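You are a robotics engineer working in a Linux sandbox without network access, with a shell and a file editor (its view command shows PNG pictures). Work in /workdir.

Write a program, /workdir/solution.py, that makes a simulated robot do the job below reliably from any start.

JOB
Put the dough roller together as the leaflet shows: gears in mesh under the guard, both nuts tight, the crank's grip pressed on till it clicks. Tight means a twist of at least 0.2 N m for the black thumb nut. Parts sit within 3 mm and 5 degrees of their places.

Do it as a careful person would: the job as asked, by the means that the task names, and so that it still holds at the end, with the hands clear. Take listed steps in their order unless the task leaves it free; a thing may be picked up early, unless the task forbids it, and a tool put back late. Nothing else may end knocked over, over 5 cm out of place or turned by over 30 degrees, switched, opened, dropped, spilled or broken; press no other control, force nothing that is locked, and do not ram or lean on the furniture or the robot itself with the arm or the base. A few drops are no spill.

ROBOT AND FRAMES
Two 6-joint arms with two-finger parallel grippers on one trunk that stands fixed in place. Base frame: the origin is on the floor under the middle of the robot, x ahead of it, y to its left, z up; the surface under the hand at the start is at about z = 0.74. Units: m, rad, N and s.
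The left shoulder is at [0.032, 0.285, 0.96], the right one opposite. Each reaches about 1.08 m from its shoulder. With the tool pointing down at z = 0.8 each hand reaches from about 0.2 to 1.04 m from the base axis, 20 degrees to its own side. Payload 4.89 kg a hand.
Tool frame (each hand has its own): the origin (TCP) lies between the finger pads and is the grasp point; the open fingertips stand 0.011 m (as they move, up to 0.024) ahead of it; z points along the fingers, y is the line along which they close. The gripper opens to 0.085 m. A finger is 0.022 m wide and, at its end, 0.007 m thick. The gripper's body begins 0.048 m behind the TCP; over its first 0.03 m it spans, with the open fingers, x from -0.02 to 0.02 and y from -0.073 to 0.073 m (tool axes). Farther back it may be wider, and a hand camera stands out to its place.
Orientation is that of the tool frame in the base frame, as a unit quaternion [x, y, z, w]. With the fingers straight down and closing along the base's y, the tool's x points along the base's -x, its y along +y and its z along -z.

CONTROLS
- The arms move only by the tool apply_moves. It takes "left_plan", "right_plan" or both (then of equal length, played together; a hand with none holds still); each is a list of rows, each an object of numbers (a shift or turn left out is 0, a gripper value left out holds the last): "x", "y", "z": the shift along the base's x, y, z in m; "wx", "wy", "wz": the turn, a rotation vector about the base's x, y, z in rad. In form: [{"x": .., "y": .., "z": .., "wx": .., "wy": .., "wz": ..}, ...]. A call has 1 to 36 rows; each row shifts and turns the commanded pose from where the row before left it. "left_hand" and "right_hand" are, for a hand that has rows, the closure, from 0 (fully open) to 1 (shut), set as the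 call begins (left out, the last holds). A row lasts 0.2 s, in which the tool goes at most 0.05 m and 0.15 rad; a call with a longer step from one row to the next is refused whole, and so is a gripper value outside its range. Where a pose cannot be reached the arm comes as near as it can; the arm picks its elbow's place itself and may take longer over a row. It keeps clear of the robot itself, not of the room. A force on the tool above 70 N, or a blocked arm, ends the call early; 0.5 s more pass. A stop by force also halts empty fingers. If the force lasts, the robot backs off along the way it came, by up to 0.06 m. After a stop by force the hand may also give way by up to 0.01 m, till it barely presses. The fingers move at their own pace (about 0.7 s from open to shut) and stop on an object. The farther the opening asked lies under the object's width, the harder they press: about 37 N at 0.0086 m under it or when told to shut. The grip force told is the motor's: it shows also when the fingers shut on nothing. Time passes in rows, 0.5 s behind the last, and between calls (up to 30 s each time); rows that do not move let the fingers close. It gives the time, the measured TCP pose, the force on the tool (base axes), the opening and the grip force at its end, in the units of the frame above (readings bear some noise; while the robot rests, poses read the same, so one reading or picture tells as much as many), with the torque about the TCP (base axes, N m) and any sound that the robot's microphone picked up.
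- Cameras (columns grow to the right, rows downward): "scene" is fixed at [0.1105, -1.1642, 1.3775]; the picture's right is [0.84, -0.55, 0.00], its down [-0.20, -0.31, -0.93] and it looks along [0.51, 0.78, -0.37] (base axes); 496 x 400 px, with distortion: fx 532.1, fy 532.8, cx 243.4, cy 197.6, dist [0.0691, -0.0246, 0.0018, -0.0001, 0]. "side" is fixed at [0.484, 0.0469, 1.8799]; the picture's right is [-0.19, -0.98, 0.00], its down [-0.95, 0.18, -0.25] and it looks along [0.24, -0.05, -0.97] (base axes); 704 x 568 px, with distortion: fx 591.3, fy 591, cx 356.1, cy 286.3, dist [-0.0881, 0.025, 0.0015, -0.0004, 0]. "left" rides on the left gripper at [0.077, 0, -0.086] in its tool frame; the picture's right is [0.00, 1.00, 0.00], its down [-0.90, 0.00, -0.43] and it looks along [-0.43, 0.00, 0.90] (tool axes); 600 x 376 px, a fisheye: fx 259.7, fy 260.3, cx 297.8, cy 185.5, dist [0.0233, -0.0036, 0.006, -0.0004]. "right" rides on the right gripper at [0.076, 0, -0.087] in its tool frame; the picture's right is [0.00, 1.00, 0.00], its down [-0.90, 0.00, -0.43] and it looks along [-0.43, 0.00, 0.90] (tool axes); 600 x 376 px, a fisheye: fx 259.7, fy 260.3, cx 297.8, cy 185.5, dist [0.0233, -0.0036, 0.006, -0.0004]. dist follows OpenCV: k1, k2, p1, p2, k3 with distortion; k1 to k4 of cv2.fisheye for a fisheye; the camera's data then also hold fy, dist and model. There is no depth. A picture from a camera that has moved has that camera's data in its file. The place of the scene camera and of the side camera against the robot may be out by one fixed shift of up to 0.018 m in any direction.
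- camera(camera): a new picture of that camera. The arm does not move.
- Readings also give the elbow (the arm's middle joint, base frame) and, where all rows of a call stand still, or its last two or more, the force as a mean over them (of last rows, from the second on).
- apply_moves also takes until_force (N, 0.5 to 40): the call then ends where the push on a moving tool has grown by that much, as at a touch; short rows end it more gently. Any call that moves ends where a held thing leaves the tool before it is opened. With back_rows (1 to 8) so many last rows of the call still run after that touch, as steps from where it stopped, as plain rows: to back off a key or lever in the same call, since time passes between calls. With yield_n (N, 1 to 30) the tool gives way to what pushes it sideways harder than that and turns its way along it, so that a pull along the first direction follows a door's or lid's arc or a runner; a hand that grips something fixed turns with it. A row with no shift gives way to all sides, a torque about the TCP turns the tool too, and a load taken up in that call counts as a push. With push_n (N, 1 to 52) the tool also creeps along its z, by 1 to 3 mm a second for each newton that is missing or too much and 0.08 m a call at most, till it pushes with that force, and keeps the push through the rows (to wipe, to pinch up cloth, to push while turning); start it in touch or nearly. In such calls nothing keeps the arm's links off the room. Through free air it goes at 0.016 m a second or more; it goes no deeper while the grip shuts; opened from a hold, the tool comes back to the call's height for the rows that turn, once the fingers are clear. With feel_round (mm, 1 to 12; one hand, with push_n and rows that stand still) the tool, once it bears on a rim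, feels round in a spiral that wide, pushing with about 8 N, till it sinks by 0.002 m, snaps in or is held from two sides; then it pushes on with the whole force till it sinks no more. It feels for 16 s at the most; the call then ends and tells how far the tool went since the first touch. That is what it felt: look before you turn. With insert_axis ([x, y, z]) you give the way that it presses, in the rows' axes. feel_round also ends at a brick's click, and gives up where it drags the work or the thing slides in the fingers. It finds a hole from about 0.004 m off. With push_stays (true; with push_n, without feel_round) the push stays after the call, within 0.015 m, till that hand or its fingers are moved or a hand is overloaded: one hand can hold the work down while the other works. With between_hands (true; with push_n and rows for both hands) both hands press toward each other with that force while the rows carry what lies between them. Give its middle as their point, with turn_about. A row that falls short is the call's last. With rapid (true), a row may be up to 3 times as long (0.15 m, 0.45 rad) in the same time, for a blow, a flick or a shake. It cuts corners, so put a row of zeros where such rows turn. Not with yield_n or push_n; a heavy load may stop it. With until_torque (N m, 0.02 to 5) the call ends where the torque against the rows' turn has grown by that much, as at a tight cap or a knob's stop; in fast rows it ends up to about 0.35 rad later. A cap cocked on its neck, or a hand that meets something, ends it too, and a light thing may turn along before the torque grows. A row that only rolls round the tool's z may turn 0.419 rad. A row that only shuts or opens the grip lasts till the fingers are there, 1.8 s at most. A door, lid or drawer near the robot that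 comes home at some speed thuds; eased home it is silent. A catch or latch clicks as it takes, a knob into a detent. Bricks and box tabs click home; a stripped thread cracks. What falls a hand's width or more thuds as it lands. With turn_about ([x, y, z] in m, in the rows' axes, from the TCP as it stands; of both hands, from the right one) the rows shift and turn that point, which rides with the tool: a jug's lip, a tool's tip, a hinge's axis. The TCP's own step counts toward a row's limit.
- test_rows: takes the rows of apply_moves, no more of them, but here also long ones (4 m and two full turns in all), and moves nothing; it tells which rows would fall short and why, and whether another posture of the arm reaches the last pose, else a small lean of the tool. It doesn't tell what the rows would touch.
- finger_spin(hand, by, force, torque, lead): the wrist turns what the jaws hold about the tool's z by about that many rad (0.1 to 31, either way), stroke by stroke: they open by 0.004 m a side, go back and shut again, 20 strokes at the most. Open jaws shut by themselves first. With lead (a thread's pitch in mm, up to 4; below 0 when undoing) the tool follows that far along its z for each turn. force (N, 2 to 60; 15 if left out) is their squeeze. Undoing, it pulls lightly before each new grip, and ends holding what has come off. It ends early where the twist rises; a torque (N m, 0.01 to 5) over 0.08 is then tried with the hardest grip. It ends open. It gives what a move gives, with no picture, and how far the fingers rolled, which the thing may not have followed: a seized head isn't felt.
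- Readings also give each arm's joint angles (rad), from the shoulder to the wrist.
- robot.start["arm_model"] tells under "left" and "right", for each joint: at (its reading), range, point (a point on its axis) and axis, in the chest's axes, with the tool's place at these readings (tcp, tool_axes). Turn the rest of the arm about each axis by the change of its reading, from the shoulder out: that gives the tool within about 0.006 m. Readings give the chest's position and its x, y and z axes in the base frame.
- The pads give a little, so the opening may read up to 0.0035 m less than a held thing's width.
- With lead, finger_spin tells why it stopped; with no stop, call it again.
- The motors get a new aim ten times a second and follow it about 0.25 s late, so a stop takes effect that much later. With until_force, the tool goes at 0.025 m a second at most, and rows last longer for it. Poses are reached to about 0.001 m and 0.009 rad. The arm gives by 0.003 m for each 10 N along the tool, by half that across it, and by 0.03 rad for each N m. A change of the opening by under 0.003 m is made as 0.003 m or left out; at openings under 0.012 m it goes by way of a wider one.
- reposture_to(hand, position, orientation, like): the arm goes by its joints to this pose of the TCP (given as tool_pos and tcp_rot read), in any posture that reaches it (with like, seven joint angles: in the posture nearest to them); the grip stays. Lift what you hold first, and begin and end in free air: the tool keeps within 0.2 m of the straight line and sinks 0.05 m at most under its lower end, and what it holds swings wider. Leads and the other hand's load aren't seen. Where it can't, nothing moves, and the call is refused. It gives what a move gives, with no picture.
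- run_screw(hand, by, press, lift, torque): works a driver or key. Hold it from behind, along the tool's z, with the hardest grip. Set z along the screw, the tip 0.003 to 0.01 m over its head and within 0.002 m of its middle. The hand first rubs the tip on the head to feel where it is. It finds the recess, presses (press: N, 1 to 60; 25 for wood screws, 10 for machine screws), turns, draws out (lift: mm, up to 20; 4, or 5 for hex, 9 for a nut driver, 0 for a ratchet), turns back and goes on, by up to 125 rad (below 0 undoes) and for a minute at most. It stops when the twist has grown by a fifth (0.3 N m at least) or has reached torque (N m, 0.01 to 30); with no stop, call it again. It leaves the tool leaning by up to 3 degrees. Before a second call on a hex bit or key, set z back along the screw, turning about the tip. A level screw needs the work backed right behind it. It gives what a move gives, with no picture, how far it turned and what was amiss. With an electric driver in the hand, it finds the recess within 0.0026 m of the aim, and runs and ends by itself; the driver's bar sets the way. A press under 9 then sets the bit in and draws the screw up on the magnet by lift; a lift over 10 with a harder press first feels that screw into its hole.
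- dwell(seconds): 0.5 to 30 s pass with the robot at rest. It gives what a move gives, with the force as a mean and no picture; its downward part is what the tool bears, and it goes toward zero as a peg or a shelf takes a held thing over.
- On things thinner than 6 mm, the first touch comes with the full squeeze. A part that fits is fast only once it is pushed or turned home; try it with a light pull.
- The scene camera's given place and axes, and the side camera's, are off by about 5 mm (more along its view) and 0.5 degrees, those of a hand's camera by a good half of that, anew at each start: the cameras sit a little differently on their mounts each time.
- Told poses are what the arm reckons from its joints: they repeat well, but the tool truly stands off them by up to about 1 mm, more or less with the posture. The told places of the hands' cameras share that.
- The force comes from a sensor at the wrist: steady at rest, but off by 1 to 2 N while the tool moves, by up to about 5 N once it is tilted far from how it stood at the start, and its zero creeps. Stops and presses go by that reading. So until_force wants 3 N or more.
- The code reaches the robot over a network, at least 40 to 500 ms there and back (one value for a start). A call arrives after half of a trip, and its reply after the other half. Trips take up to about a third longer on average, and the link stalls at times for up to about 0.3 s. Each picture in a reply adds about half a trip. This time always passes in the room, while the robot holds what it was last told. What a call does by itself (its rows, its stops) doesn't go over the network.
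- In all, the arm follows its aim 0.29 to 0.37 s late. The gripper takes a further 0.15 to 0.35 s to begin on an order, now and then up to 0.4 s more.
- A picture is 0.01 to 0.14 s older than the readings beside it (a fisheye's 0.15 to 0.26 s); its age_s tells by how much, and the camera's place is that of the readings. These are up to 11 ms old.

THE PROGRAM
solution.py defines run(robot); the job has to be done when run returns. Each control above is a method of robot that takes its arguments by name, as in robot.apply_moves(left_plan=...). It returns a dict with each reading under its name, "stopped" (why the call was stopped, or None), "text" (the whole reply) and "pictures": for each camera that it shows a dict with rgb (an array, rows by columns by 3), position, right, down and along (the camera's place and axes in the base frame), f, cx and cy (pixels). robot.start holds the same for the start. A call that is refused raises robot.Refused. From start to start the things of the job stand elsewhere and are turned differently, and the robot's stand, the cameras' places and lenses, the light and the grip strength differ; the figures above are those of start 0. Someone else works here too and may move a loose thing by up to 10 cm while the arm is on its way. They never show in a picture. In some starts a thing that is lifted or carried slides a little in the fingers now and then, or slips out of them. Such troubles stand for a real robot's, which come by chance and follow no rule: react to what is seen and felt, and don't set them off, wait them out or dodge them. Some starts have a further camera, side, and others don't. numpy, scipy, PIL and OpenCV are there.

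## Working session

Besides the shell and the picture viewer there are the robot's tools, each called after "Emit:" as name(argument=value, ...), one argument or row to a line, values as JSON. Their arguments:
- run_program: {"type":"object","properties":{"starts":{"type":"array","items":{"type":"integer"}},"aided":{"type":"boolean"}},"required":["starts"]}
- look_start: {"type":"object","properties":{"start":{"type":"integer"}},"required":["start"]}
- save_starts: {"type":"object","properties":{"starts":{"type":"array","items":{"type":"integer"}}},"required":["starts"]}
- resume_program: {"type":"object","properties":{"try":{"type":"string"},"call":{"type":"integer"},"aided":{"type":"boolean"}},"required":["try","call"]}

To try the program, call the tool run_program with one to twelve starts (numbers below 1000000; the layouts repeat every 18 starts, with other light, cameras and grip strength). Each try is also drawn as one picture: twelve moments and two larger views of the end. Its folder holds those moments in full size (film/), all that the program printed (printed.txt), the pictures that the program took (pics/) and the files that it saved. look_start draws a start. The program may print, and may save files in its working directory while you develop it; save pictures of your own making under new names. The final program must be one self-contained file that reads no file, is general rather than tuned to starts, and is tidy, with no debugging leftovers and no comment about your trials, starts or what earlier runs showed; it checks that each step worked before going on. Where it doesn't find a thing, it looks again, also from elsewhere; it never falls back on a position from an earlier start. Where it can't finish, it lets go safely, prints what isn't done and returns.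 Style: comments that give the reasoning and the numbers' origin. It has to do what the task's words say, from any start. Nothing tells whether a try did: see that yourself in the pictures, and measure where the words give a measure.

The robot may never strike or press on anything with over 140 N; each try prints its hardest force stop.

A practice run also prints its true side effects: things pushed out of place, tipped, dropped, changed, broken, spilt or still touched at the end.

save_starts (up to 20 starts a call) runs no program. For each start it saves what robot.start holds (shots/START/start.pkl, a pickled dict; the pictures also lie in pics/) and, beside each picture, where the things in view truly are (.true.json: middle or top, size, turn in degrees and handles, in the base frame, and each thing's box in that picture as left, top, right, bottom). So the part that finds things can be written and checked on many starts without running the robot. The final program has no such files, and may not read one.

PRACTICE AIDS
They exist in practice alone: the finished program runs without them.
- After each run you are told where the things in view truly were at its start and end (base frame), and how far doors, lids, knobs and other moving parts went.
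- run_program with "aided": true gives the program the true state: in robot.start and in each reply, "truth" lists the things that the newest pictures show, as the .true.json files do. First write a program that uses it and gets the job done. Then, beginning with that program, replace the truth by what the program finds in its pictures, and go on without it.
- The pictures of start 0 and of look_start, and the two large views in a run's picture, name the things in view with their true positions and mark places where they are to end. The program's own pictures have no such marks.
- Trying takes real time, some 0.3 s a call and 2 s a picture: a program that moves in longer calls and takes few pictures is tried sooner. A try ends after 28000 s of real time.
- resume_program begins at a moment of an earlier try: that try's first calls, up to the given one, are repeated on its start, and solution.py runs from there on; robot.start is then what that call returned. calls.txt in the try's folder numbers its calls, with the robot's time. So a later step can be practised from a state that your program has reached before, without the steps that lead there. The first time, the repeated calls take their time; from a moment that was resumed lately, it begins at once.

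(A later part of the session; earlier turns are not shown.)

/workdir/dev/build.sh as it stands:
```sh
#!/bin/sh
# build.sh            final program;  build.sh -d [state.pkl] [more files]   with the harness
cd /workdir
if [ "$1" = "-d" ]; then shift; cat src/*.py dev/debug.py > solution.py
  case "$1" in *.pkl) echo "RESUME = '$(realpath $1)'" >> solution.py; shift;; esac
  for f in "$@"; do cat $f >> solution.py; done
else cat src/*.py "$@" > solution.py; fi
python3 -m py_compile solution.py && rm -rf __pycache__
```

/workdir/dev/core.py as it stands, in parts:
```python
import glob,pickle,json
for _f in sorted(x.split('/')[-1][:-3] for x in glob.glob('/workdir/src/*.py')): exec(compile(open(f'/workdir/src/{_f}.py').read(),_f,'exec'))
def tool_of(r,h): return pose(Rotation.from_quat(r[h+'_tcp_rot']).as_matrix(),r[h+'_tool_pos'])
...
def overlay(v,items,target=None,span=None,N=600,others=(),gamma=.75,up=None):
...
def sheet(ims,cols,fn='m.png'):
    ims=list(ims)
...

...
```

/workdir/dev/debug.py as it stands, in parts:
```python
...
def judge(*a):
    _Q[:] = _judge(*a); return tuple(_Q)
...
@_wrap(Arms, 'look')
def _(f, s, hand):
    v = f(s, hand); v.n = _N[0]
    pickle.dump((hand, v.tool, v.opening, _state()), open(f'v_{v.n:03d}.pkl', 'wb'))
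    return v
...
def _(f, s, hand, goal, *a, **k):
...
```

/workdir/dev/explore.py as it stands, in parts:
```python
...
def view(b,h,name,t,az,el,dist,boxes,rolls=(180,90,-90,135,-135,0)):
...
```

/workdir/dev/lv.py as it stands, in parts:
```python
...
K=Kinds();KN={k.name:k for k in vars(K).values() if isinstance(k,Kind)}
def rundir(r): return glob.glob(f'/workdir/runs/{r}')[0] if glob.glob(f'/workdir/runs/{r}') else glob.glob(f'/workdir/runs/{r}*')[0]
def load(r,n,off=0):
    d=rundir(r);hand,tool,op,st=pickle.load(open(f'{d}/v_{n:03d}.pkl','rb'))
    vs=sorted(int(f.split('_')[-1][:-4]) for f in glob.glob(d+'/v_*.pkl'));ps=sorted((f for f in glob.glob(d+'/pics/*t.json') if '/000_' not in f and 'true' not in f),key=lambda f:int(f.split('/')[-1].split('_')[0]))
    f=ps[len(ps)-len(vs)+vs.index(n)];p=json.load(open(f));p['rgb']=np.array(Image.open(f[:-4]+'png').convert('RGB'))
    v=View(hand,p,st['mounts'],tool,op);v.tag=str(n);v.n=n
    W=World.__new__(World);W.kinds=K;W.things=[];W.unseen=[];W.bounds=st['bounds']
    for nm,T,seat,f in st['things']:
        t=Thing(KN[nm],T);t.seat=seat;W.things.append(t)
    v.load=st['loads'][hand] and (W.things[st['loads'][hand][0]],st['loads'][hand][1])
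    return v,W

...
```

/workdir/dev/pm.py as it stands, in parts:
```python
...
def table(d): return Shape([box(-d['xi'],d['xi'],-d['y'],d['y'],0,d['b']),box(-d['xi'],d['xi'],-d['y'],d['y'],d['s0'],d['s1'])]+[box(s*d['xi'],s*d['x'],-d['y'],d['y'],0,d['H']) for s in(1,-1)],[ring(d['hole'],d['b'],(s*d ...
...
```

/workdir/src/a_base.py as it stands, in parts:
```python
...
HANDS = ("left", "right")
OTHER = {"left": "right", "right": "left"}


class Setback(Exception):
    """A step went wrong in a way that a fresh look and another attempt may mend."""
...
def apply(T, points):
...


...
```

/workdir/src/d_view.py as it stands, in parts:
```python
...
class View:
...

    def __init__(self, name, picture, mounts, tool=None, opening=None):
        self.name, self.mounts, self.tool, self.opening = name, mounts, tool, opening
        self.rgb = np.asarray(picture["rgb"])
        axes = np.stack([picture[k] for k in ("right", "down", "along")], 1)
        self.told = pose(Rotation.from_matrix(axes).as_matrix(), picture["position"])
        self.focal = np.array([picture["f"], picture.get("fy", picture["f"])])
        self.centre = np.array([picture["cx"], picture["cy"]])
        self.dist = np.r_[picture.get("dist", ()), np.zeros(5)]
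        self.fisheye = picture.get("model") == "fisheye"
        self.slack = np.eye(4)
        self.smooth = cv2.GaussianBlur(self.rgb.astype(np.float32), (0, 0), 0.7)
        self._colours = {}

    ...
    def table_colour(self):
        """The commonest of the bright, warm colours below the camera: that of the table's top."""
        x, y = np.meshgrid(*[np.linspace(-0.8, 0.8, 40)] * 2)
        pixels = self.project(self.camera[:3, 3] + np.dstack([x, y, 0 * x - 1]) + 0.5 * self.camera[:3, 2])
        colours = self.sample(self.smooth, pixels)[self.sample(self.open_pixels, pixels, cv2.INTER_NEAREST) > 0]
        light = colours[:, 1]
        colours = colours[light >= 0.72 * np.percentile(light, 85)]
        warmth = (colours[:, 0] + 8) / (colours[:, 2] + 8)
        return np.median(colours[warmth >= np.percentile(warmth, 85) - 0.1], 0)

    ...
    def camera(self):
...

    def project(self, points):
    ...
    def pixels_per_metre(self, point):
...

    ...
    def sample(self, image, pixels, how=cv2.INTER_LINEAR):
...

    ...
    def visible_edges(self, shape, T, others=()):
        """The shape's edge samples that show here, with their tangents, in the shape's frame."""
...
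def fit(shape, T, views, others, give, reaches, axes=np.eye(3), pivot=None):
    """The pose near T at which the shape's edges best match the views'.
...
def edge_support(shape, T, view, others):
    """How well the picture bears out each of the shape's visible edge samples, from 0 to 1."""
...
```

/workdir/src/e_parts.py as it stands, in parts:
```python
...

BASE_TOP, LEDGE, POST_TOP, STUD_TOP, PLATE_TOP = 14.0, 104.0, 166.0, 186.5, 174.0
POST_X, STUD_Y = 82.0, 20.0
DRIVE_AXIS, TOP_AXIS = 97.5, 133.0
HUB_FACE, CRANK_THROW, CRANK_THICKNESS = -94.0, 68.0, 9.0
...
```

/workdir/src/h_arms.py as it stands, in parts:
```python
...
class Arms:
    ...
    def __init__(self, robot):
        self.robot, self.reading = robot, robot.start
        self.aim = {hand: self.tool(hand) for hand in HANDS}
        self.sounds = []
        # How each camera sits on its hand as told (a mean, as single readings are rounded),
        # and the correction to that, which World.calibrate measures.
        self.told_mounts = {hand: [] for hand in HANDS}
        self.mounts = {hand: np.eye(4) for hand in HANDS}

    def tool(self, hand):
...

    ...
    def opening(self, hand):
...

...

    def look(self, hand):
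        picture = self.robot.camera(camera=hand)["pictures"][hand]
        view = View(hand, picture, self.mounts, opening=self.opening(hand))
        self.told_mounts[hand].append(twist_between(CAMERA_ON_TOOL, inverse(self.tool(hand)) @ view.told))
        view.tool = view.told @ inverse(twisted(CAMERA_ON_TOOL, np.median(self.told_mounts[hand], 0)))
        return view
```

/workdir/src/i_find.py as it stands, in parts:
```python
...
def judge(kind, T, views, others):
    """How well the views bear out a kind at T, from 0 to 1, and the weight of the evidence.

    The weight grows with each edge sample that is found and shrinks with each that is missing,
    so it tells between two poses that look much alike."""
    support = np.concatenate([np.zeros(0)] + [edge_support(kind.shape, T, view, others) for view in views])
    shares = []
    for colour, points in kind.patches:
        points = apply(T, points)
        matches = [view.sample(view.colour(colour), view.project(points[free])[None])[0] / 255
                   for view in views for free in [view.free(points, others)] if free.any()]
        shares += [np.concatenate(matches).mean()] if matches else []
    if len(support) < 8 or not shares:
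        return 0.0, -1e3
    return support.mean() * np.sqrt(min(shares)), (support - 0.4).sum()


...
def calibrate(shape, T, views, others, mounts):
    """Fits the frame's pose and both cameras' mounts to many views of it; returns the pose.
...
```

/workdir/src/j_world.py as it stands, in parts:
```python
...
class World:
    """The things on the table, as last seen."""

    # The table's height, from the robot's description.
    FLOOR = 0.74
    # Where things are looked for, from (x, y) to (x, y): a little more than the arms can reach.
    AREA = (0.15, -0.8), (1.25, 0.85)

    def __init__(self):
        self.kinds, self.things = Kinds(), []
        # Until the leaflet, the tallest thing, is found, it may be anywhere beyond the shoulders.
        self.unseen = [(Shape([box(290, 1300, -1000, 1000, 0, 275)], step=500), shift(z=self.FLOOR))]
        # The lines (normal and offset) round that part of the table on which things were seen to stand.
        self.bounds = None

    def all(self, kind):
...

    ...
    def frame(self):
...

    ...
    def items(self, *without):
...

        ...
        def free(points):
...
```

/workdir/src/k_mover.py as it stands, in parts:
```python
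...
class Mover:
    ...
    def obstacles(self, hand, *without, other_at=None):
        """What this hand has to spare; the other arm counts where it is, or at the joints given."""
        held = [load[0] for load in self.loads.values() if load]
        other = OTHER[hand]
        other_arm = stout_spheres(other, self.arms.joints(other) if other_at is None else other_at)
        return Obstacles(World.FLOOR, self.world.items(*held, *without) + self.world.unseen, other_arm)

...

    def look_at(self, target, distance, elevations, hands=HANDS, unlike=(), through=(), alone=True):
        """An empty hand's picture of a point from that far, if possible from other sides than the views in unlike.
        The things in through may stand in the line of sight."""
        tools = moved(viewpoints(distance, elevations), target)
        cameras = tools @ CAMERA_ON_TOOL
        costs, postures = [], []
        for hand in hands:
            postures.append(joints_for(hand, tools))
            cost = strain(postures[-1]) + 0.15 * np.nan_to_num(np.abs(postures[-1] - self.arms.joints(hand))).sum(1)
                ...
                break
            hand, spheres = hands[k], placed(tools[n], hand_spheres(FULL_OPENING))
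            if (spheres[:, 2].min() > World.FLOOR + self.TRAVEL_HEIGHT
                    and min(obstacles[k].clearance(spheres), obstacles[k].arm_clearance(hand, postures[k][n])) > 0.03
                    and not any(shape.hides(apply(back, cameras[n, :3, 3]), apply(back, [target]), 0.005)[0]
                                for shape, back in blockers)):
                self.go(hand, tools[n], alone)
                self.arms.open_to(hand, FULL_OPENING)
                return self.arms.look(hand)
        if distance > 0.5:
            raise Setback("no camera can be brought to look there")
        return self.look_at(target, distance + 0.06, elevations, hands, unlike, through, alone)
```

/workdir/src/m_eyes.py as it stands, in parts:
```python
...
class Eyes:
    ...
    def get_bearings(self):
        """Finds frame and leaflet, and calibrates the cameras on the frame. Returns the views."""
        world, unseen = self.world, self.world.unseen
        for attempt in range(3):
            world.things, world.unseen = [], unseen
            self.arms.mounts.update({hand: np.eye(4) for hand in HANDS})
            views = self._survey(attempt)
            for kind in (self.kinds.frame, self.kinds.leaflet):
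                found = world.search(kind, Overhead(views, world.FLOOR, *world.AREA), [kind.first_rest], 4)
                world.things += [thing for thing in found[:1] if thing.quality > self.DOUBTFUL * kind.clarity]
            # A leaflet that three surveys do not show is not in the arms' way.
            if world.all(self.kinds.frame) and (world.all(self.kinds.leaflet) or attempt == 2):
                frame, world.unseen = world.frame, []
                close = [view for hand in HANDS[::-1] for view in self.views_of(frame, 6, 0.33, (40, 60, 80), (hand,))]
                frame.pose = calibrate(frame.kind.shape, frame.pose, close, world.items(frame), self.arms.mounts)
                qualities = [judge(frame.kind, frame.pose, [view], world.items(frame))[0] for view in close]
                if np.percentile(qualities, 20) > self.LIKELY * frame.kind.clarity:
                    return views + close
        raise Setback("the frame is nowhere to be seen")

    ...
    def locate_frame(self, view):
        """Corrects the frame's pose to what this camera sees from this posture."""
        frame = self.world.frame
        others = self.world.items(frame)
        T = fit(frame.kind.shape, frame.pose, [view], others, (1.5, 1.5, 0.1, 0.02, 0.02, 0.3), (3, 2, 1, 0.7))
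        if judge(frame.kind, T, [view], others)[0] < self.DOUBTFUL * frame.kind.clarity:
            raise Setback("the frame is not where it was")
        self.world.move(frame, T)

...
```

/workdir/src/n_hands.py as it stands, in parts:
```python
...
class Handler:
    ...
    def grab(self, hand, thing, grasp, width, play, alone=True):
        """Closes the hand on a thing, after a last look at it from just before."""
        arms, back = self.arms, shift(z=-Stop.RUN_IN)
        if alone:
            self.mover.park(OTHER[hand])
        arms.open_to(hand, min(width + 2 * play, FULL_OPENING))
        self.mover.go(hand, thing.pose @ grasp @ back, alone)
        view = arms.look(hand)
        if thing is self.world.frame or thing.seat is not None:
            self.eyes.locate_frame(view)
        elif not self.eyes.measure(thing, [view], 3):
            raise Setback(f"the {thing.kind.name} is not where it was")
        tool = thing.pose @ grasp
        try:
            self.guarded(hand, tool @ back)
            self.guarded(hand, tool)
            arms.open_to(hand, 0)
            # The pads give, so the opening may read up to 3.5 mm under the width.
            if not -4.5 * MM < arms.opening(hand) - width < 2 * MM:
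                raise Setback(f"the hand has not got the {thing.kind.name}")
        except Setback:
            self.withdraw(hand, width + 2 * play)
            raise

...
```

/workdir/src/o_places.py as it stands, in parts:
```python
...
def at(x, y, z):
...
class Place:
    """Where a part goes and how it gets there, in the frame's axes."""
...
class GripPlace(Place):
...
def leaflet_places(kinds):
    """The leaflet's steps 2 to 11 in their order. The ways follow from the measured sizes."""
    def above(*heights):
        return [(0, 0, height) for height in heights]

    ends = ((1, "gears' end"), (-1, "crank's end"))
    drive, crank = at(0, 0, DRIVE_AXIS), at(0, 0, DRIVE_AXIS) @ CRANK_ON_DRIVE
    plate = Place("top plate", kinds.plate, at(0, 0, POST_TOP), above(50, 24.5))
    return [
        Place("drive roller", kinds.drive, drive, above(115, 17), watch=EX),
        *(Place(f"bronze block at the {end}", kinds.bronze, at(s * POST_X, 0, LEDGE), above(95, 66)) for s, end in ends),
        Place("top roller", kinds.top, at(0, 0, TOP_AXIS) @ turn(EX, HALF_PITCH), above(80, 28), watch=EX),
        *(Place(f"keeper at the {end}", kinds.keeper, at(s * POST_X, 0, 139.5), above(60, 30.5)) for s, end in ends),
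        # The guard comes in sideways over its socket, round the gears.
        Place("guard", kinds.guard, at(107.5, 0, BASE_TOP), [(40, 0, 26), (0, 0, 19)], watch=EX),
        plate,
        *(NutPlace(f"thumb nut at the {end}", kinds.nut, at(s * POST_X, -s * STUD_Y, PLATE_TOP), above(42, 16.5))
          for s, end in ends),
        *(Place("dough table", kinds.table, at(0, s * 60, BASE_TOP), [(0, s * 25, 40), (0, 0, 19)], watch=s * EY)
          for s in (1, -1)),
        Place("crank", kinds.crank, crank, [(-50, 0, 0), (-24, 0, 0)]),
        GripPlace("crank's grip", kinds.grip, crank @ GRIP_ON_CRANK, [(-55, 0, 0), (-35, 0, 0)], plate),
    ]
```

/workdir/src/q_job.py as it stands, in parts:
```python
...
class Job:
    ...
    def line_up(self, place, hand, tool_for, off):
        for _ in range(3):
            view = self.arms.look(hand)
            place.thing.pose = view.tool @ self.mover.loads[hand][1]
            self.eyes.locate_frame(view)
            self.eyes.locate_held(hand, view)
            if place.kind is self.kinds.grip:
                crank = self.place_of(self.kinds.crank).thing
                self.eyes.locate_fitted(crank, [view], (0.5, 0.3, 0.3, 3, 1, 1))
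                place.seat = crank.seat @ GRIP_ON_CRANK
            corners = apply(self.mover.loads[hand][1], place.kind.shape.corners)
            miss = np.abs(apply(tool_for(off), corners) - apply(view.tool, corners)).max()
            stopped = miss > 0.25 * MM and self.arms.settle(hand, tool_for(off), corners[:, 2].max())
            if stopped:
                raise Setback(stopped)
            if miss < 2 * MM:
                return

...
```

```bash
cd /workdir && cat > dev/ed.py <<'EOF'
def ed(f,*pairs):
    p=f if '/' in f else [x for x in __import__('glob').glob('/workdir/src/*.py') if x.split('/')[-1].startswith(f)][0];s=open(p).read()
    for a,b in zip(pairs[::2],pairs[1::2]):
        assert s.count(a)==1,(s.count(a),a);s=s.replace(a,b)
    open(p,'w').write(s)
EOF
python3 - <<'EOF'
exec(open('/workdir/dev/ed.py').read())
ed('d_',
"def __init__(self, name, picture, mounts, tool=None, opening=None):\n        self.name, self.mounts, self.tool, self.opening = name, mounts, tool, opening",
"def __init__(self, name, picture, mounts, tool=None, opening=None, known=()):\n        \"\"\"known holds the (shape, pose) items that are known to stand on the table.\"\"\"\n        self.name, self.mounts, self.tool, self.opening, self.known = name, mounts, tool, opening, known",
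'''        pixels = self.project(self.camera[:3, 3] + np.dstack([x, y, 0 * x - 1]) + 0.5 * self.camera[:3, 2])
        colours = self.sample(self.smooth, pixels)[self.sample(self.open_pixels, pixels, cv2.INTER_NEAREST) > 0]
''','''        eye, rays = self.camera[:3, 3], np.c_[x.ravel(), y.ravel(), -np.ones(x.size)] + 0.5 * self.camera[:3, 2]
        points = eye + rays * (FLOOR - eye[2]) / rays[:, 2:]
        bare = self.free(points, self.known)
        pixels = self.project(points[bare] if bare.sum() > 30 else points)[None]
        colours = self.sample(self.smooth, pixels)[self.sample(self.open_pixels, pixels, cv2.INTER_NEAREST) > 0]
''')
ed('a_','''OTHER = {"left": "right", "right": "left"}
''','''OTHER = {"left": "right", "right": "left"}
# The height of the table's top, from the robot's description.
FLOOR = 0.74
''')
ed('h_','''    def look(self, hand):''','''    def look(self, hand, known):''','opening=self.opening(hand))','opening=self.opening(hand), known=known)',"World.calibrate measures","calibrate() measures")
ed('j_','''    # The table's height, from the robot's description.
    FLOOR = 0.74
''','','z=self.FLOOR','z=FLOOR')
ed('k_','''    def look_at(self''','''    def look(self, hand):
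        if self.loads[hand]:
            thing, in_hand = self.loads[hand]
            thing.pose = self.arms.tool(hand) @ in_hand
        return self.arms.look(hand, self.world.items())

    def look_at(self''',"return self.arms.look(hand)\n","return self.look(hand)\n")
ed('e_','DRIVE_AXIS, TOP_AXIS = 97.5, 133.0','# Heights at which the fitted parts come to rest.\nDRIVE_AXIS, BRONZE_FOOT, TOP_AXIS, KEEPER_FOOT = 98.1, 104.8, 133.8, 140.8',"186.5, 174.0","186.5, 174.3")
ed('o_','at(s * POST_X, 0, LEDGE), above(95, 66)','at(s * POST_X, 0, BRONZE_FOOT), above(95, 65.5)','at(s * POST_X, 0, 139.5), above(60, 30.5)','at(s * POST_X, 0, KEEPER_FOOT), above(60, 29.5)',
'''    plate = Place("top plate", kinds.plate, at(0, 0, POST_TOP), above(50, 24.5))''','''    # Straight over its place, the plate would hide the whole frame from the camera.
    plate = Place("top plate", kinds.plate, at(0, 0, POST_TOP), [(0, 60, 50), (0, 0, 24.5)])''')
ed('m_','''        others = self.world.items(frame)
        T = fit(frame''','''        others = self.world.items(frame)
        if len(view.visible_edges(frame.kind.shape, frame.pose, others)[0]) < 60:
            return
        T = fit(frame''')
ed('q_','''            place.thing.pose = view.tool @ self.mover.loads[hand][1]\n''','')
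EOF
sed -i 's/World\.FLOOR/FLOOR/g; s/world\.FLOOR/FLOOR/g; s/self\.arms\.look(hand)/self.mover.look(hand)/; s/view = arms\.look(hand)/view = self.mover.look(hand)/' src/[klmnopq]_*.py
sed -i 's/^def _(f, s, hand):\n    v = f/XX/' dev/debug.py
python3 - <<'EOF'
exec(open('/workdir/dev/ed.py').read())
ed('/workdir/dev/debug.py',"def _(f, s, hand):\n    v = f(s, hand); v.n","def _(f, s, hand, known):\n    v = f(s, hand, known); v.n")
ed('/workdir/dev/lv.py',"    v.load=","    v.known=W.items();v.load=")
EOF
grep -n "\.look(" src/*.py; dev/build.sh -d runs/009_start7/s_272.pkl
```

```text
src/k_mover.py:132:        return self.arms.look(hand, self.world.items())
src/k_mover.py:161:                return self.look(hand)
src/m_eyes.py:28:                views.append(self.mover.look(hand))
src/n_hands.py:65:        view = self.mover.look(hand)
src/n_hands.py:108:            self.eyes.locate_held(hand, self.mover.look(hand))
src/q_job.py:99:            view = self.mover.look(hand)
src/q_job.py:160:        thing, views = place.thing, [self.mover.look(hand)]
```

Emit:
resume_program(
  try="009_start7",
  call=272,
)

```text
start 7: the program ran to its end; ended at 747 s after 22 calls; force stops 0; side effects: dr plate is still touched; picture: runs/010_start7/film.png
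truly, at the start (base frame, m): blue roller frame middle [0.613, 0.129, 0.833], turned 26.0 degrees; long drive roller middle [0.614, 0.44, 0.769], turned 63.0 degrees; short top roller middle [0.685, 0.424, 0.769], turned 65.0 degrees; top plate middle [0.527, -0.185, 0.76], turned -94.0 degrees; red gear guard middle [0.384, -0.102, 0.813], turned 165.0 degrees; bronze bearing block middle [0.39, -0.212, 0.758], turned -89.0 degrees; black keeper block middle [0.643, -0.147, 0.753], turned 171.0 degrees; white dough table middle [0.815, -0.18, 0.798], turned -82.0 degrees; bronze bearing block middle [0.385, 0.117, 0.758], turned -12.0 degrees; black keeper block middle [0.411, 0.055, 0.753], turned -132.0 degrees; white dough table middle [0.701, -0.366, 0.798], turned 24.0 degrees; roller crank middle [0.515, 0.345, 0.76], turned -170.0 degrees; black thumb nut middle [0.369, 0.219, 0.747], turned 170.0 degrees; black thumb nut middle [0.423, 0.266, 0.747], turned 66.0 degrees; walnut crank grip middle [0.393, 0.36, 0.751], turned -50.0 degrees; beech parts board middle [0.524, -0.23, 0.754], turned -94.0 degrees
truly, at the end (base frame, m): blue roller frame middle [0.613, 0.129, 0.833], turned 26.0 degrees; long drive roller middle [0.596, 0.121, 0.838], turned -64.0 degrees; short top roller middle [0.607, 0.126, 0.874], turned 116.0 degrees; top plate middle [0.572, 0.177, 0.96], turned 26.0 degrees; red gear guard middle [0.694, 0.169, 0.828], turned 26.0 degrees; bronze bearing block middle [0.672, 0.158, 0.863], turned 26.0 degrees; black keeper block middle [0.672, 0.158, 0.894], turned -154.0 degrees; white dough table middle [0.815, -0.18, 0.798], turned -82.0 degrees; bronze bearing block middle [0.525, 0.086, 0.863], turned 26.0 degrees; black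 keeper block middle [0.525, 0.086, 0.894], turned 26.0 degrees; white dough table middle [0.701, -0.366, 0.798], turned 24.0 degrees; roller crank middle [0.515, 0.345, 0.76], turned -170.0 degrees; black thumb nut middle [0.369, 0.219, 0.747], turned 170.0 degrees; black thumb nut middle [0.423, 0.266, 0.747], turned 66.0 degrees; walnut crank grip middle [0.393, 0.36, 0.751], turned -50.0 degrees; beech parts board middle [0.65, 0.435, 0.748], turned -93.0 degrees
Stopped: the top plate cannot be set down
calls 294 setbacks ['the frame is not where it was']
```

```bash
cd /workdir; cut -c1-250 runs/010_start7/log.txt | tail -12; ls runs/010_start7 runs/010_start7/pics | tr '\n' ' ' | cut -c1-900; python3 - <<'EOF'
exec(open('/workdir/dev/lv.py').read())
ns=sorted(int(f[-7:-4]) for f in glob.glob(rundir('010')+'/v_*.pkl'));v,W=load('010',ns[-1])
t,T=v.load;t.pose=v.tool@T;F=W.frame;o=W.items(F)
print(len(v.visible_edges(F.kind.shape,F.pose,o)[0]),edge_support(F.kind.shape,F.pose,v,o).mean(),judge(F.kind,F.pose,[v],o))
sheet([cv2.resize(v.rgb[...,::-1],(800,500)),cv2.resize(overlay(v,[(F.kind.shape,F.pose),(t.kind.shape,t.pose)],others=W.items(F,t),N=500),(500,500))],2)
EOF
```

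```text
[281]   measure top plate [281] True q1.17 [-0.04 -0.63  0.  ] [ 0.02 -0.01 -0.06]
[282]    . apply 3 {'until_force': 7.0} t=718.7 F[1.2 0.2 0. ] M[-0.01  0.18  0.  ] w73.3  
[283]    . apply 11 {'until_force': 7.0} t=721.7 F[ 0.7 -0.1  0.1] M[0.03 0.1  0.  ] w73.3  
[284]    . apply 5 {'left_hand': 1.0} t=724.0 F[ 0.6 -0.2  0.3] M[-0.04  0.07  0.03] w55.6  
[285]    . apply 12 {'until_force': 20} t=727.1 F[ 0.5 -0.7 -2.6] M[ 0.12  0.08 -0.02] w55.6  
[287]   frame q1.36 [ 0.49  0.29 -0.  ] [-0. -0. -0.]
[287]   held q1.01 [-0.42  0.31  0.41] [-0.18  0.14  0.01]
[290]   settle 3 [ 0.3  -0.33  0.12] [-0.17 -0.04  0.05]
[291]    . apply 15 {'until_force': 7.0} t=741.2 F[ 0.5  0.4 -2.1] M[-0.03  0.1   0.01] w55.6  
[292]   frame q0.00 [0. 0. 0.] [0. 0. 0.]
[294] SETBACK the frame is not where it was < fill fit_in enter line_up locate_frame >
[294] END t=746.6 cpu2 []
runs/010_start7: calls.txt film film.png log.txt o_277_m.jpg o_281_m.jpg o_287_h.jpg pics printed.txt s_272.pkl s_294.pkl solution.py v_275.pkl v_277.pkl v_281.pkl v_287.pkl v_292.pkl  runs/010_start7/pics: 315_left.json 315_left.png 318_right.json 318_right.png 321_right.json 321_right.png 325_left.json 325_left.png 331_left.json 331_left.png 337_left.json 337_left.png 
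130 0.8459341158092094 (0.0, -1000.0)
```

View /workdir/dev/m.png

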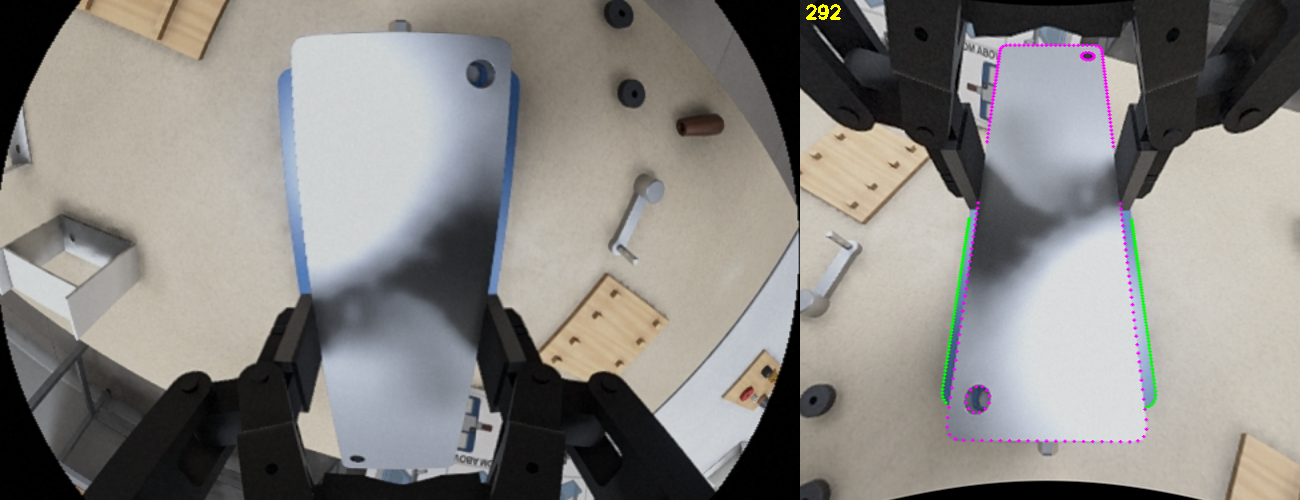

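```bash
cd /workdir && python3 - <<'EOF'
exec(open('/workdir/dev/ed.py').read())
ed('i_','''    if len(support) < 8 or not shares:''','''    if len(support) < 8:''','np.sqrt(min(shares))','np.sqrt(min(shares, default=1))')
EOF
dev/build.sh -d runs/009_start7/s_272.pkl
```

```text
(no output)
```

Emit:
resume_program(
  try="009_start7",
  call=272,
)

```text
start 7: the program ran to its end; ended at 1698 s after 294 calls; force stops 0; side effects: none; picture: runs/011_start7/film.png
truly, at the start (base frame, m): blue roller frame middle [0.613, 0.129, 0.833], turned 26.0 degrees; long drive roller middle [0.614, 0.44, 0.769], turned 63.0 degrees; short top roller middle [0.685, 0.424, 0.769], turned 65.0 degrees; top plate middle [0.527, -0.185, 0.76], turned -94.0 degrees; red gear guard middle [0.384, -0.102, 0.813], turned 165.0 degrees; bronze bearing block middle [0.39, -0.212, 0.758], turned -89.0 degrees; black keeper block middle [0.643, -0.147, 0.753], turned 171.0 degrees; white dough table middle [0.815, -0.18, 0.798], turned -82.0 degrees; bronze bearing block middle [0.385, 0.117, 0.758], turned -12.0 degrees; black keeper block middle [0.411, 0.055, 0.753], turned -132.0 degrees; white dough table middle [0.701, -0.366, 0.798], turned 24.0 degrees; roller crank middle [0.515, 0.345, 0.76], turned -170.0 degrees; black thumb nut middle [0.369, 0.219, 0.747], turned 170.0 degrees; black thumb nut middle [0.423, 0.266, 0.747], turned 66.0 degrees; walnut crank grip middle [0.393, 0.36, 0.751], turned -50.0 degrees; beech parts board middle [0.524, -0.23, 0.754], turned -94.0 degrees
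truly, at the end (base frame, m): blue roller frame middle [0.613, 0.129, 0.833], turned 26.0 degrees; long drive roller middle [0.596, 0.121, 0.838], turned -64.0 degrees; short top roller middle [0.607, 0.126, 0.874], turned 116.0 degrees; top plate middle [0.599, 0.122, 0.911], turned 26.0 degrees; red gear guard middle [0.694, 0.169, 0.828], turned 26.0 degrees; bronze bearing block middle [0.672, 0.159, 0.863], turned 26.0 degrees; black keeper block middle [0.672, 0.158, 0.894], turned -154.0 degrees; white dough table middle [0.572, 0.176, 0.813], turned -154.0 degrees; bronze bearing block middle [0.525, 0.086, 0.863], turned 26.0 degrees; black keeper block middle [0.525, 0.086, 0.894], turned 26.0 degrees; white dough table middle [0.625, 0.068, 0.813], turned 26.0 degrees; roller crank middle [0.712, -0.181, 0.76], turned -119.0 degrees; black thumb nut middle [0.516, 0.104, 0.922], turned 179.0 degrees; black thumb nut middle [0.681, 0.14, 0.922], turned 31.0 degrees; walnut crank grip middle [0.391, 0.359, 0.751], turned -118.0 degrees; beech parts board middle [0.524, -0.23, 0.754], turned -94.0 degrees
Stopped: the crank does not go in
calls 566 setbacks ['the crank does not go in', 'the crank does not go in']
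```

```bash
cd /workdir && cat > dev/lg.sh <<'EOF'
#!/bin/sh
# lg.sh RUN FROM TO : the log without the routine lines
awk -v a=${2:-0} -v b=${3:-99999} '{n=substr($1,2)+0} n>=a&&n<=b' /workdir/runs/$1*/log.txt | grep -v "apply [0-9]* {'.*_hand'" | grep -v "{'until_force': \(7.0\|20\)}.* w[0-9.]*  $" | sed 's/the force on the tool changed by as much as was asked.*/FORCE/; s/until_force/uf/; s/  */ /g' | cut -c1-${4:-210}
EOF
chmod +x dev/lg.sh; dev/lg.sh 011 286 345 900 | cut -c1-800
```

```text
[287] frame q1.40 [ 0.06 -0.04 0. ] [-0. -0. -0.04]
[287] held q1.01 [0.13 0.29 0.66] [-0.28 -0.15 0.15]
[289] settle 2 [ 0.17 0.13 -0.23] [ 0.11 -0. 0.16]
[291] frame q1.46 [-0.01 0.42 0.01] [ 0. -0. 0.04]
[291] held q0.98 [-0.03 0.02 0.01] [0. 0.02 0.05]
[294] settle 3 [-0.06 0.2 0.12] [0.19 0.15 0.07]
[295] . apply 20 {'uf': 8.0} t=749.3 F[ 1. -0.6 -1.6] M[ 0.12 0.15 -0.01] w56.1 stopped in row 20 (left hand): FORCE
[298] frame q1.14 [0.14 0.12 0.03] [ 0. -0. 0.05]
[298] fitted top plate q1.17 [ 0.47 -0.11 0.3 ] [ 0.16 -0.24 -0.05] seat [ 0.19 0.05 166.72]
[298] STEP fill thumb nut at the gears' end t=753.6 cpu2
[304] measure thumb nut [301, 304] True q1.18 [-0.28 -0.14 0.01] [-0. 0. -0.]
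[304] grab right thumb nut lean0 w25.9 play9 [0. 0. 7.2]
[309] measure thumb nut [309] True q1.13 [-0.5 -0.9 -0. ] [ 0. 0. -0.02]
[315] frame q1.30 [-0.03 -0.33 0.01] [-0. 0. -0.05]
[315] held q0.93 [-1.26 -0.09 -0.2 ] [-0.01 0.39 0. ]
[318] settle 3 [0.18 0.25 0.29] [0.31 0.21 0.12]
[320] frame q1.32 [-0.41 0.01 0.02] [-0. 0. 0.14]
[320] held q0.92 [-0.06 -0.12 -0.08] [-0.03 0.61 0.01]
[323] settle 3 [ 0.46 0.61 -0.12] [-0.19 0.07 -0.03]
[324] . apply 15 {'uf': 8.0} t=820.6 F[-1.8 0.6 0.6] M[-0.07 -0.1 0.02] w25.6 stopped in row 9 (right hand): FORCE
[325] . finge 0 {'hand': 'right', 'by': 31, 'lead': 1.0, 'torque': 0.35} t=887.1 F[-1. 0.5 0.8] M[-0.08 -0.16 -0.01] w39.7 
[325] TEXT clock: 887.1 | left_tool_pos: [0.2999, 0.6187, 1.1996] | left_tcp_rot: [0.001, 1.0, -0.001, 0.002] | left_wrist_force: [0.2, -0.5, 0.5] | left_mean force: [0.48, -0.82, 0.32] | left_moment: [0.08, 0.04, 0.01] | left_grip_width: 0.0853 | left_finger_force: 0.1 | left_joint angles: [-1.14, -0.482, 0.0, 1.782, 1.3, 1.567, -1.141] | left_elbow: [-0.0162, 0.2381, 1.3369] | right_tool_pos: [0.6798, 0.1399, 0.9524] | right_tcp_rot: [0.838, 0.545, 0.012, -0.007] | right_wrist_force: [-1.0, 0.5, 0.8] | right_mean force: [-0.85, 0.55, 0.6] | right_moment: [-0.08, -0.16, -0.01] | right_grip_width: 0.0397 | right_finger_force: 0.1 | right_joint angles: [0.569, 0.883, 0.0, 0.785, 1.691, 1.559, 2.557] | right_elbow: [0.3328, -0.237, 1.23] | c
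[326] . finge 0 {'hand': 'right', 'by': 31, 'lead': 1.0, 'torque': 0.35} t=949.8 F[-1. 0.2 0.7] M[-0.03 -0.17 0. ] w38.4 
[326] TEXT clock: 949.8 | left_tool_pos: [0.2999, 0.6187, 1.1996] | left_tcp_rot: [0.001, 1.0, -0.001, 0.002] | left_wrist_force: [0.8, -0.5, 0.3] | left_mean force: [0.65, -0.27, -0.02] | left_moment: [0.09, 0.15, 0.01] | left_grip_width: 0.0853 | left_finger_force: 0.0 | left_joint angles: [-1.14, -0.482, 0.0, 1.782, 1.3, 1.567, -1.141] | left_elbow: [-0.0162, 0.2381, 1.3369] | right_tool_pos: [0.6799, 0.1405, 0.9505] | right_tcp_rot: [0.839, 0.544, 0.014, 0.002] | right_wrist_force: [-1.0, 0.2, 0.7] | right_mean force: [-1.05, 0.12, 0.67] | right_moment: [-0.03, -0.17, 0.0] | right_grip_width: 0.0384 | right_finger_force: 0.0 | right_joint angles: [0.576, 0.885, 0.0, 0.789, 1.7, 1.576, 2.567] | right_elbow: [0.3319, -0.2351, 1.229] | ch
[327] . finge 0 {'hand': 'right', 'by': 31, 'lead': 1.0, 'torque': 0.35} t=997.7 F[-0.8 1.1 1. ] M[-0.14 -0.11 -0.01] w38.9 the twist at the wrist rose to the torque asked for 
[327] TEXT clock: 997.7 | left_tool_pos: [0.2999, 0.6187, 1.1996] | left_tcp_rot: [0.001, 1.0, -0.001, 0.002] | left_wrist_force: [0.9, 0.1, 0.1] | left_mean force: [0.95, 0.11, 0.02] | left_moment: [-0.02, 0.13, 0.0] | left_grip_width: 0.0853 | left_finger_force: 0.0 | left_joint angles: [-1.14, -0.482, 0.0, 1.782, 1.3, 1.567, -1.141] | left_elbow: [-0.0162, 0.2381, 1.3369] | right_tool_pos: [0.68, 0.14, 0.9496] | right_tcp_rot: [-0.235, 0.972, 0.009, 0.009] | right_wrist_force: [-0.8, 1.1, 1.0] | right_mean force: [-1.12, 0.79, 0.99] | right_moment: [-0.14, -0.11, -0.01] | right_grip_width: 0.0389 | right_finger_force: 0.2 | right_joint angles: [0.571, 0.885, 0.0, 0.787, 1.693, 1.559, 0.094] | right_elbow: [0.3327, -0.237, 1.2289] | ches
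[330] frame q0.74 [0.47 0.32 0. ] [ 0. -0. -0.02]
[330] fitted thumb nut q1.10 [-1.09 -0.46 -3.2 ] [0.17 0.46 0. ] seat [ 81.82 -20.1 175.28]
[330] STEP fill thumb nut at the crank's end t=1001.7 cpu3
[336] measure thumb nut [333, 336] True q1.18 [-0.03 0.05 0.01] [ 0. 0. -0.]
[336] grab right thumb nut lean0 w25.9 play9 [0. 0. 4.7]
[340] measure thumb nut [340] True q1.15 [ 0.11 -0.51 0. ] [ 0. 0.01 -0.05]
```

```bash
cd /workdir && sed -i "s/r\['text'\]\[:700\].replace('\\\\n', ' | ')/r['text'].split('chest axes')[-1][70:].replace('\\\\n', ' | '), [k for k in r if k[:4] not in ('left', 'righ', 'ches')]/" dev/debug.py && grep -n TEXT dev/debug.py; dev/lg.sh 011 345 470 | grep -v TEXT; grep TEXT runs/011*/log.txt | grep -o "right_tool_pos[^|]*"
```

```text
42:                if name != 'apply_moves' or 'push_n' in k: L('   TEXT', r['text'].split('chest axes')[-1][70:].replace('\n', ' | '), [k for k in r if k[:4] not in ('left', 'righ', 'ches')])
[346] frame q1.21 [-0.29 -0.46 0.01] [ 0. 0. -0.06]
[346] held q1.01 [ 0.9 -0.1 0.27] [-0.02 0.35 0. ]
[349] settle 3 [ 0.87 -0.3 -0.17] [-0.18 -0.43 0.12]
[351] frame q1.27 [ 0.16 -0.13 0.01] [ 0. -0. -0.02]
[351] held q0.94 [ 0.03 -0.01 0.08] [-0.04 0.02 -0. ]
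[352] . apply 15 {'uf': 8.0} t=1062.6 F[-1. 0.5 2. ] M[-0.1 -0.17 0. ] w26.0 stopped in row 9 (right hand): FORCE
[353] . finge 0 {'hand': 'right', 'by': 31, 'lead': 1.0, 'torque': 0.35} t=1128.6 F[-0.9 0.8 0.1] M[-0.12 -0.13 -0.02] w38.9 
[354] . finge 0 {'hand': 'right', 'by': 31, 'lead': 1.0, 'torque': 0.35} t=1192.1 F[-0.6 0.8 0.2] M[-0.12 -0.06 -0.03] w38.9 
[355] . finge 0 {'hand': 'right', 'by': 31, 'lead': 1.0, 'torque': 0.35} t=1265.0 F[-0.6 0.8 0.4] M[-0.12 -0.07 -0.01] w38.9 the twist at the wrist rose to the torque asked for 
[358] frame q1.23 [ 0.08 -0.39 0.01] [ 0. -0. -0.02]
[358] fitted thumb nut q0.97 [ 1.12 -0.26 -0.1 ] [2.51 0.75 0.01] seat [-82.6 20.54 175.44]
[358] STEP fill dough table t=1268.8 cpu5
[363] measure dough table [361, 363] True q0.91 [ 0.36 0.12 -0.01] [ 0.06 -0.17 0.1 ]
[363] grab right dough table lean0 w4.0 play9 [-66.9 0. 100. ]
[366] measure dough table [366] True q1.17 [-0.07 -0.03 -0.03] [-0. -0.04 0.51]
[372] frame q0.90 [ 0.11 0.23 -0. ] [-0. 0. -0.07]
[372] held q1.17 [0.19 0.59 0.75] [-0.51 0.33 0.44]
[374] settle 2 [-0.96 0.23 -0. ] [-0.14 -0.33 0.15]
[376] frame q0.90 [-0.26 -0.13 0. ] [ 0. 0. -0.04]
[376] held q1.40 [-0.57 0.07 0.22] [ 0.06 0.3 -0.37]
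[379] settle 3 [ 0.27 -0.06 -0.06] [-0.06 -0.18 0.3 ]
[380] . apply 16 {'uf': 8.0} t=1319.3 F[-1.1 -0.5 4.6] M[ 0.04 -0.04 -0.02] w4.0 
[383] frame q0.86 [ 0.14 0.31 -0. ] [0. 0. 0.18]
[383] fitted dough table q1.30 [ 0.46 0.77 -0.52] [ 0.21 0.16 -0.71] seat [ 0.46 60.15 14.11]
[383] STEP fill dough table t=1324.0 cpu6
[388] measure dough table [386, 388] True q0.99 [0.4 0.09 0.02] [ 0.07 -0.01 -0.09]
[388] grab right dough table lean0 w4.0 play9 [-66.9 0. 100. ]
[391] measure dough table [391] True q1.23 [-0.66 0.05 0. ] [0.01 0.01 0.04]
[397] frame q1.21 [-0.02 0.38 0. ] [ 0. -0. 0.06]
[397] held q1.29 [-2. -0.4 -0.12] [ 0.21 -0.3 0.06]
[400] settle 3 [ 0.29 -0.42 -0.28] [0.17 0.04 0.07]
[402] frame q1.00 [0.14 0.15 0.01] [ 0. -0. -0.]
[402] held q1.26 [ 0.11 -0.07 0.05] [0.07 0.08 0.02]
[405] settle 3 [ 0.04 -0.73 -0.09] [ 0. -0.25 0.05]
[406] . apply 16 {'uf': 8.0} t=1378.4 F[-2.1 1.5 4.4] M[-0.23 -0.12 0. ] w4.0 
[409] frame q1.00 [-0.25 -0.08 0.01] [ 0. -0. -0.03]
[409] fitted dough table q1.43 [ 0.42 -0.74 0.33] [ 0.09 0.46 -0.21] seat [ 0.51 -60.79 14.97]
[409] STEP fill crank t=1382.9 cpu7
[415] measure crank [413, 415] True q1.18 [-0.68 0.6 -0.1 ] [ 0.01 0. -0.52]
[415] grab right crank lean30 w23.9 play9 [2. 0. 9.54]
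[420] measure crank [420] True q1.28 [ 0.58 -0.67 -0.01] [-0. 0.01 -0.23]
[427] frame q0.95 [-0.12 -0.68 0.02] [ 0. 0. -0.02]
[427] held q0.78 [-1.48 -0.39 -0.1 ] [ 0.06 -0.31 -0.49]
[430] settle 3 [ 0.16 -0.12 0.11] [-0.39 -0.1 -0.09]
[432] frame q0.99 [-0.23 -0.14 0.03] [ 0. 0. -0.06]
[432] held q0.78 [ 0.03 0.01 -0.13] [ 0.09 -0.14 0.04]
[435] settle 3 [-0.11 -0.13 -0.24] [-0. 0.05 0.11]
[436] . apply 20 {'uf': 8.0} t=1454.3 F[-2.4 -1.5 0.9] M[0.02 0.02 0.07] w23.9 stopped in row 7 (right hand): FORCE
[438] frame q0.90 [ 0.19 -0.05 0.03] [-0. 0. -0.04]
[438] held q0.77 [-0.29 -0.1 0.53] [ 0.01 -1.16 -0.12]
[440] settle 2 [0.14 0.1 0.17] [ 0.22 0.29 -0. ]
[441] . apply 20 {'uf': 8.0} t=1461.2 F[-2.2 -1.3 0.5] M[0.02 0.02 0.09] w23.9 stopped in row 7 (right hand): FORCE
[445] settle 3 [ 0.14 -0.4 -0.13] [-0.16 0.3 0.19]
[446] . apply 20 {'uf': 8.0} t=1469.4 F[-1.8 -0.9 1. ] M[-0.04 0.11 0.07] w23.9 stopped in row 8 (right hand): FORCE
[448] settle 1 [-0.05 0.11 -0.43] [ 0.13 -0.26 0.13]
[449] . apply 20 {'uf': 8.0} t=1474.5 F[-2.4 -1.1 1.3] M[-0.03 0.06 0.06] w23.9 stopped in row 7 (right hand): FORCE
[452] settle 2 [-0.16 0. 0.27] [-0.33 0.16 0.07]
[453] . apply 20 {'uf': 8.0} t=1481.1 F[-2.2 -1.8 1.5] M[-0.01 0.13 0.12] w23.9 stopped in row 7 (right hand): FORCE
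[457] settle 3 [ 0.15 0.41 -0.13] [-0.02 -0.03 0.08]
[458] . apply 20 {'uf': 8.0} t=1489.2 F[-2.3 -1.4 0.3] M[-0.04 0.09 0.05] w23.9 stopped in row 7 (right hand): FORCE
[462] settle 3 [0.44 0.19 0.07] [-0.16 -0.38 0.24]
[463] . apply 20 {'uf': 8.0} t=1497.2 F[-2.4 -1.4 1.3] M[-0.01 0.02 0.03] w23.9 stopped in row 7 (right hand): FORCE
[467] settle 3 [-0.05 -0.28 0.07] [-0.23 0.44 0.03]
[468] . apply 20 {'uf': 8.0} t=1505.4 F[-2.8 -1.1 0.8] M[-0.05 0.15 0.08] w23.9 stopped in row 8 (right hand): FORCE
right_tool_pos: [0.6798, 0.1399, 0.9524] 
right_tool_pos: [0.6799, 0.1405, 0.9505] 
right_tool_pos: [0.68, 0.14, 0.9496] 
right_tool_pos: [0.5154, 0.1044, 0.9475] 
right_tool_pos: [0.5152, 0.1042, 0.9454] 
right_tool_pos: [0.5153, 0.1042, 0.9447] 
```

```bash
cd /workdir && python3 - <<'EOF'
exec(open('/workdir/dev/lv.py').read())
ims=[]
for n in(427,432):
    v,W=load('011',n);t,T=v.load;t.pose=v.tool@T;F=W.frame;D=W.all(K.drive)[0]
    tgt=apply(F.pose,(-.112,0,.085))
    ims+=[overlay(v,[],tgt,.11,N=520),overlay(v,[(t.kind.shape,t.pose),(D.kind.shape,D.pose)],tgt,.11,others=W.items(D,t),N=520)]
print(D.seat)
sheet(ims,2)
EOF
```

```text
[[ 1.   -0.   -0.01  0.  ]
 [ 0.    1.    0.02  0.  ]
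 [ 0.01 -0.02  1.    0.1 ]
 [ 0.    0.    0.    1.  ]]
```

View /workdir/dev/m.png

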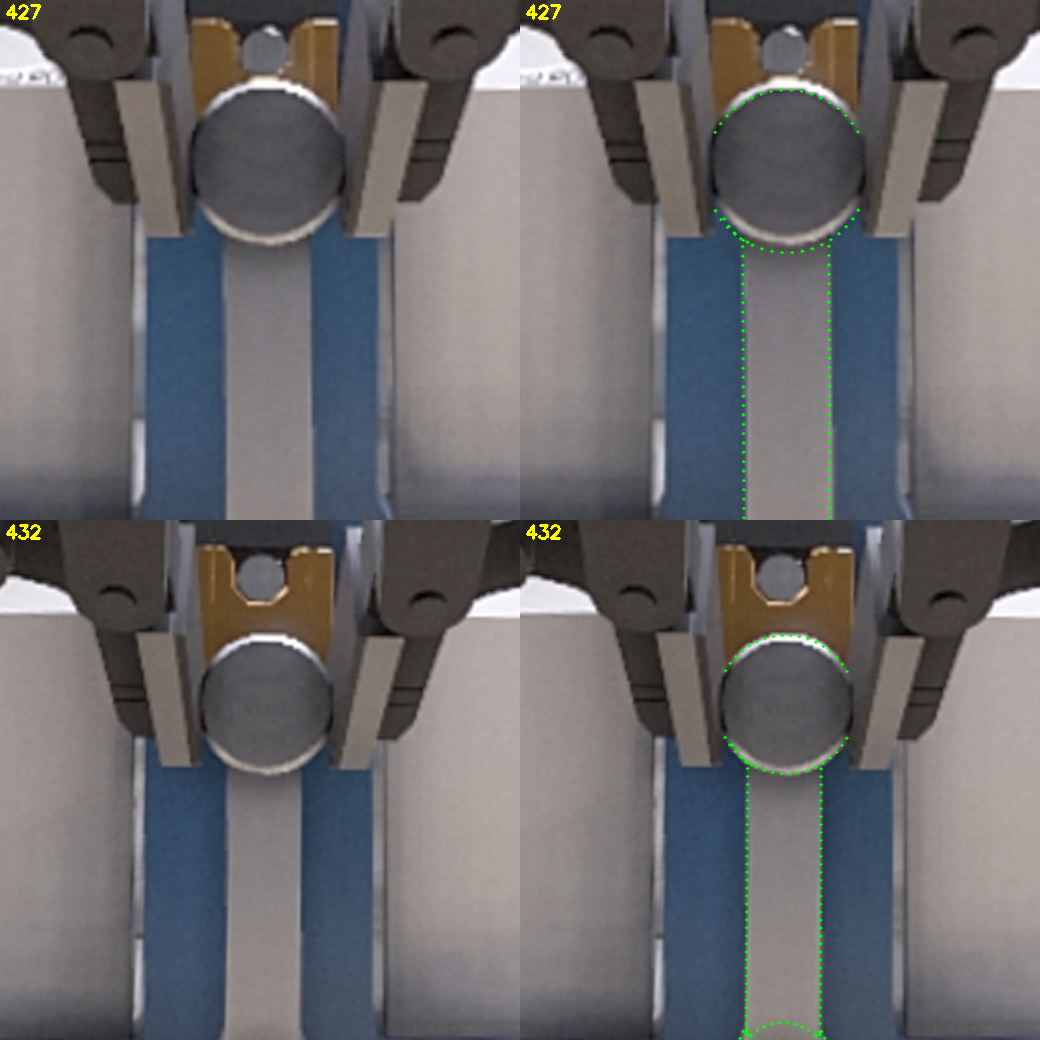

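```bash
cd /workdir && python3 - <<'EOF'
exec(open('/workdir/dev/lv.py').read())
ims=[]
for r in('009_start7','011'):
  for f in sorted(glob.glob(rundir(r)+'/v_*.pkl')):
    n=int(f[-7:-4])
    if n<76 or n>430: continue
    v,W=load(r,n);D=W.all(K.drive)[0]
    if v.load: v.load[0].pose=v.tool@v.load[1]
    P=apply(D.pose,[(-.112,0,.006),(-.1,0,.006)]);ppm=v.pixels_per_metre(P[0])
    if v.free(P,W.items(D)).all() and ppm>950:
        ims.append((ppm,overlay(v,[],apply(D.pose,(-.105,0,0)),.04,N=220),overlay(v,[(K.drive.shape,D.pose)],apply(D.pose,(-.105,0,0)),.04,N=220)));print(n,round(ppm),end='; ')
ims=sorted(ims,key=lambda a:-a[0])[:9]
sheet([i for a in ims for i in a[1:]],6)
EOF
```

```text
81 1080; 88 1185; 92 1183; 95 1184; 100 1075; 135 1092; 137 1036; 140 1546; 146 1104; 151 1244; 157 1366; 220 1524; 222 1161; 231 1165; 236 1319; 243 1211; 301 1018; 346 1102; 351 1230; 358 1056; 
```

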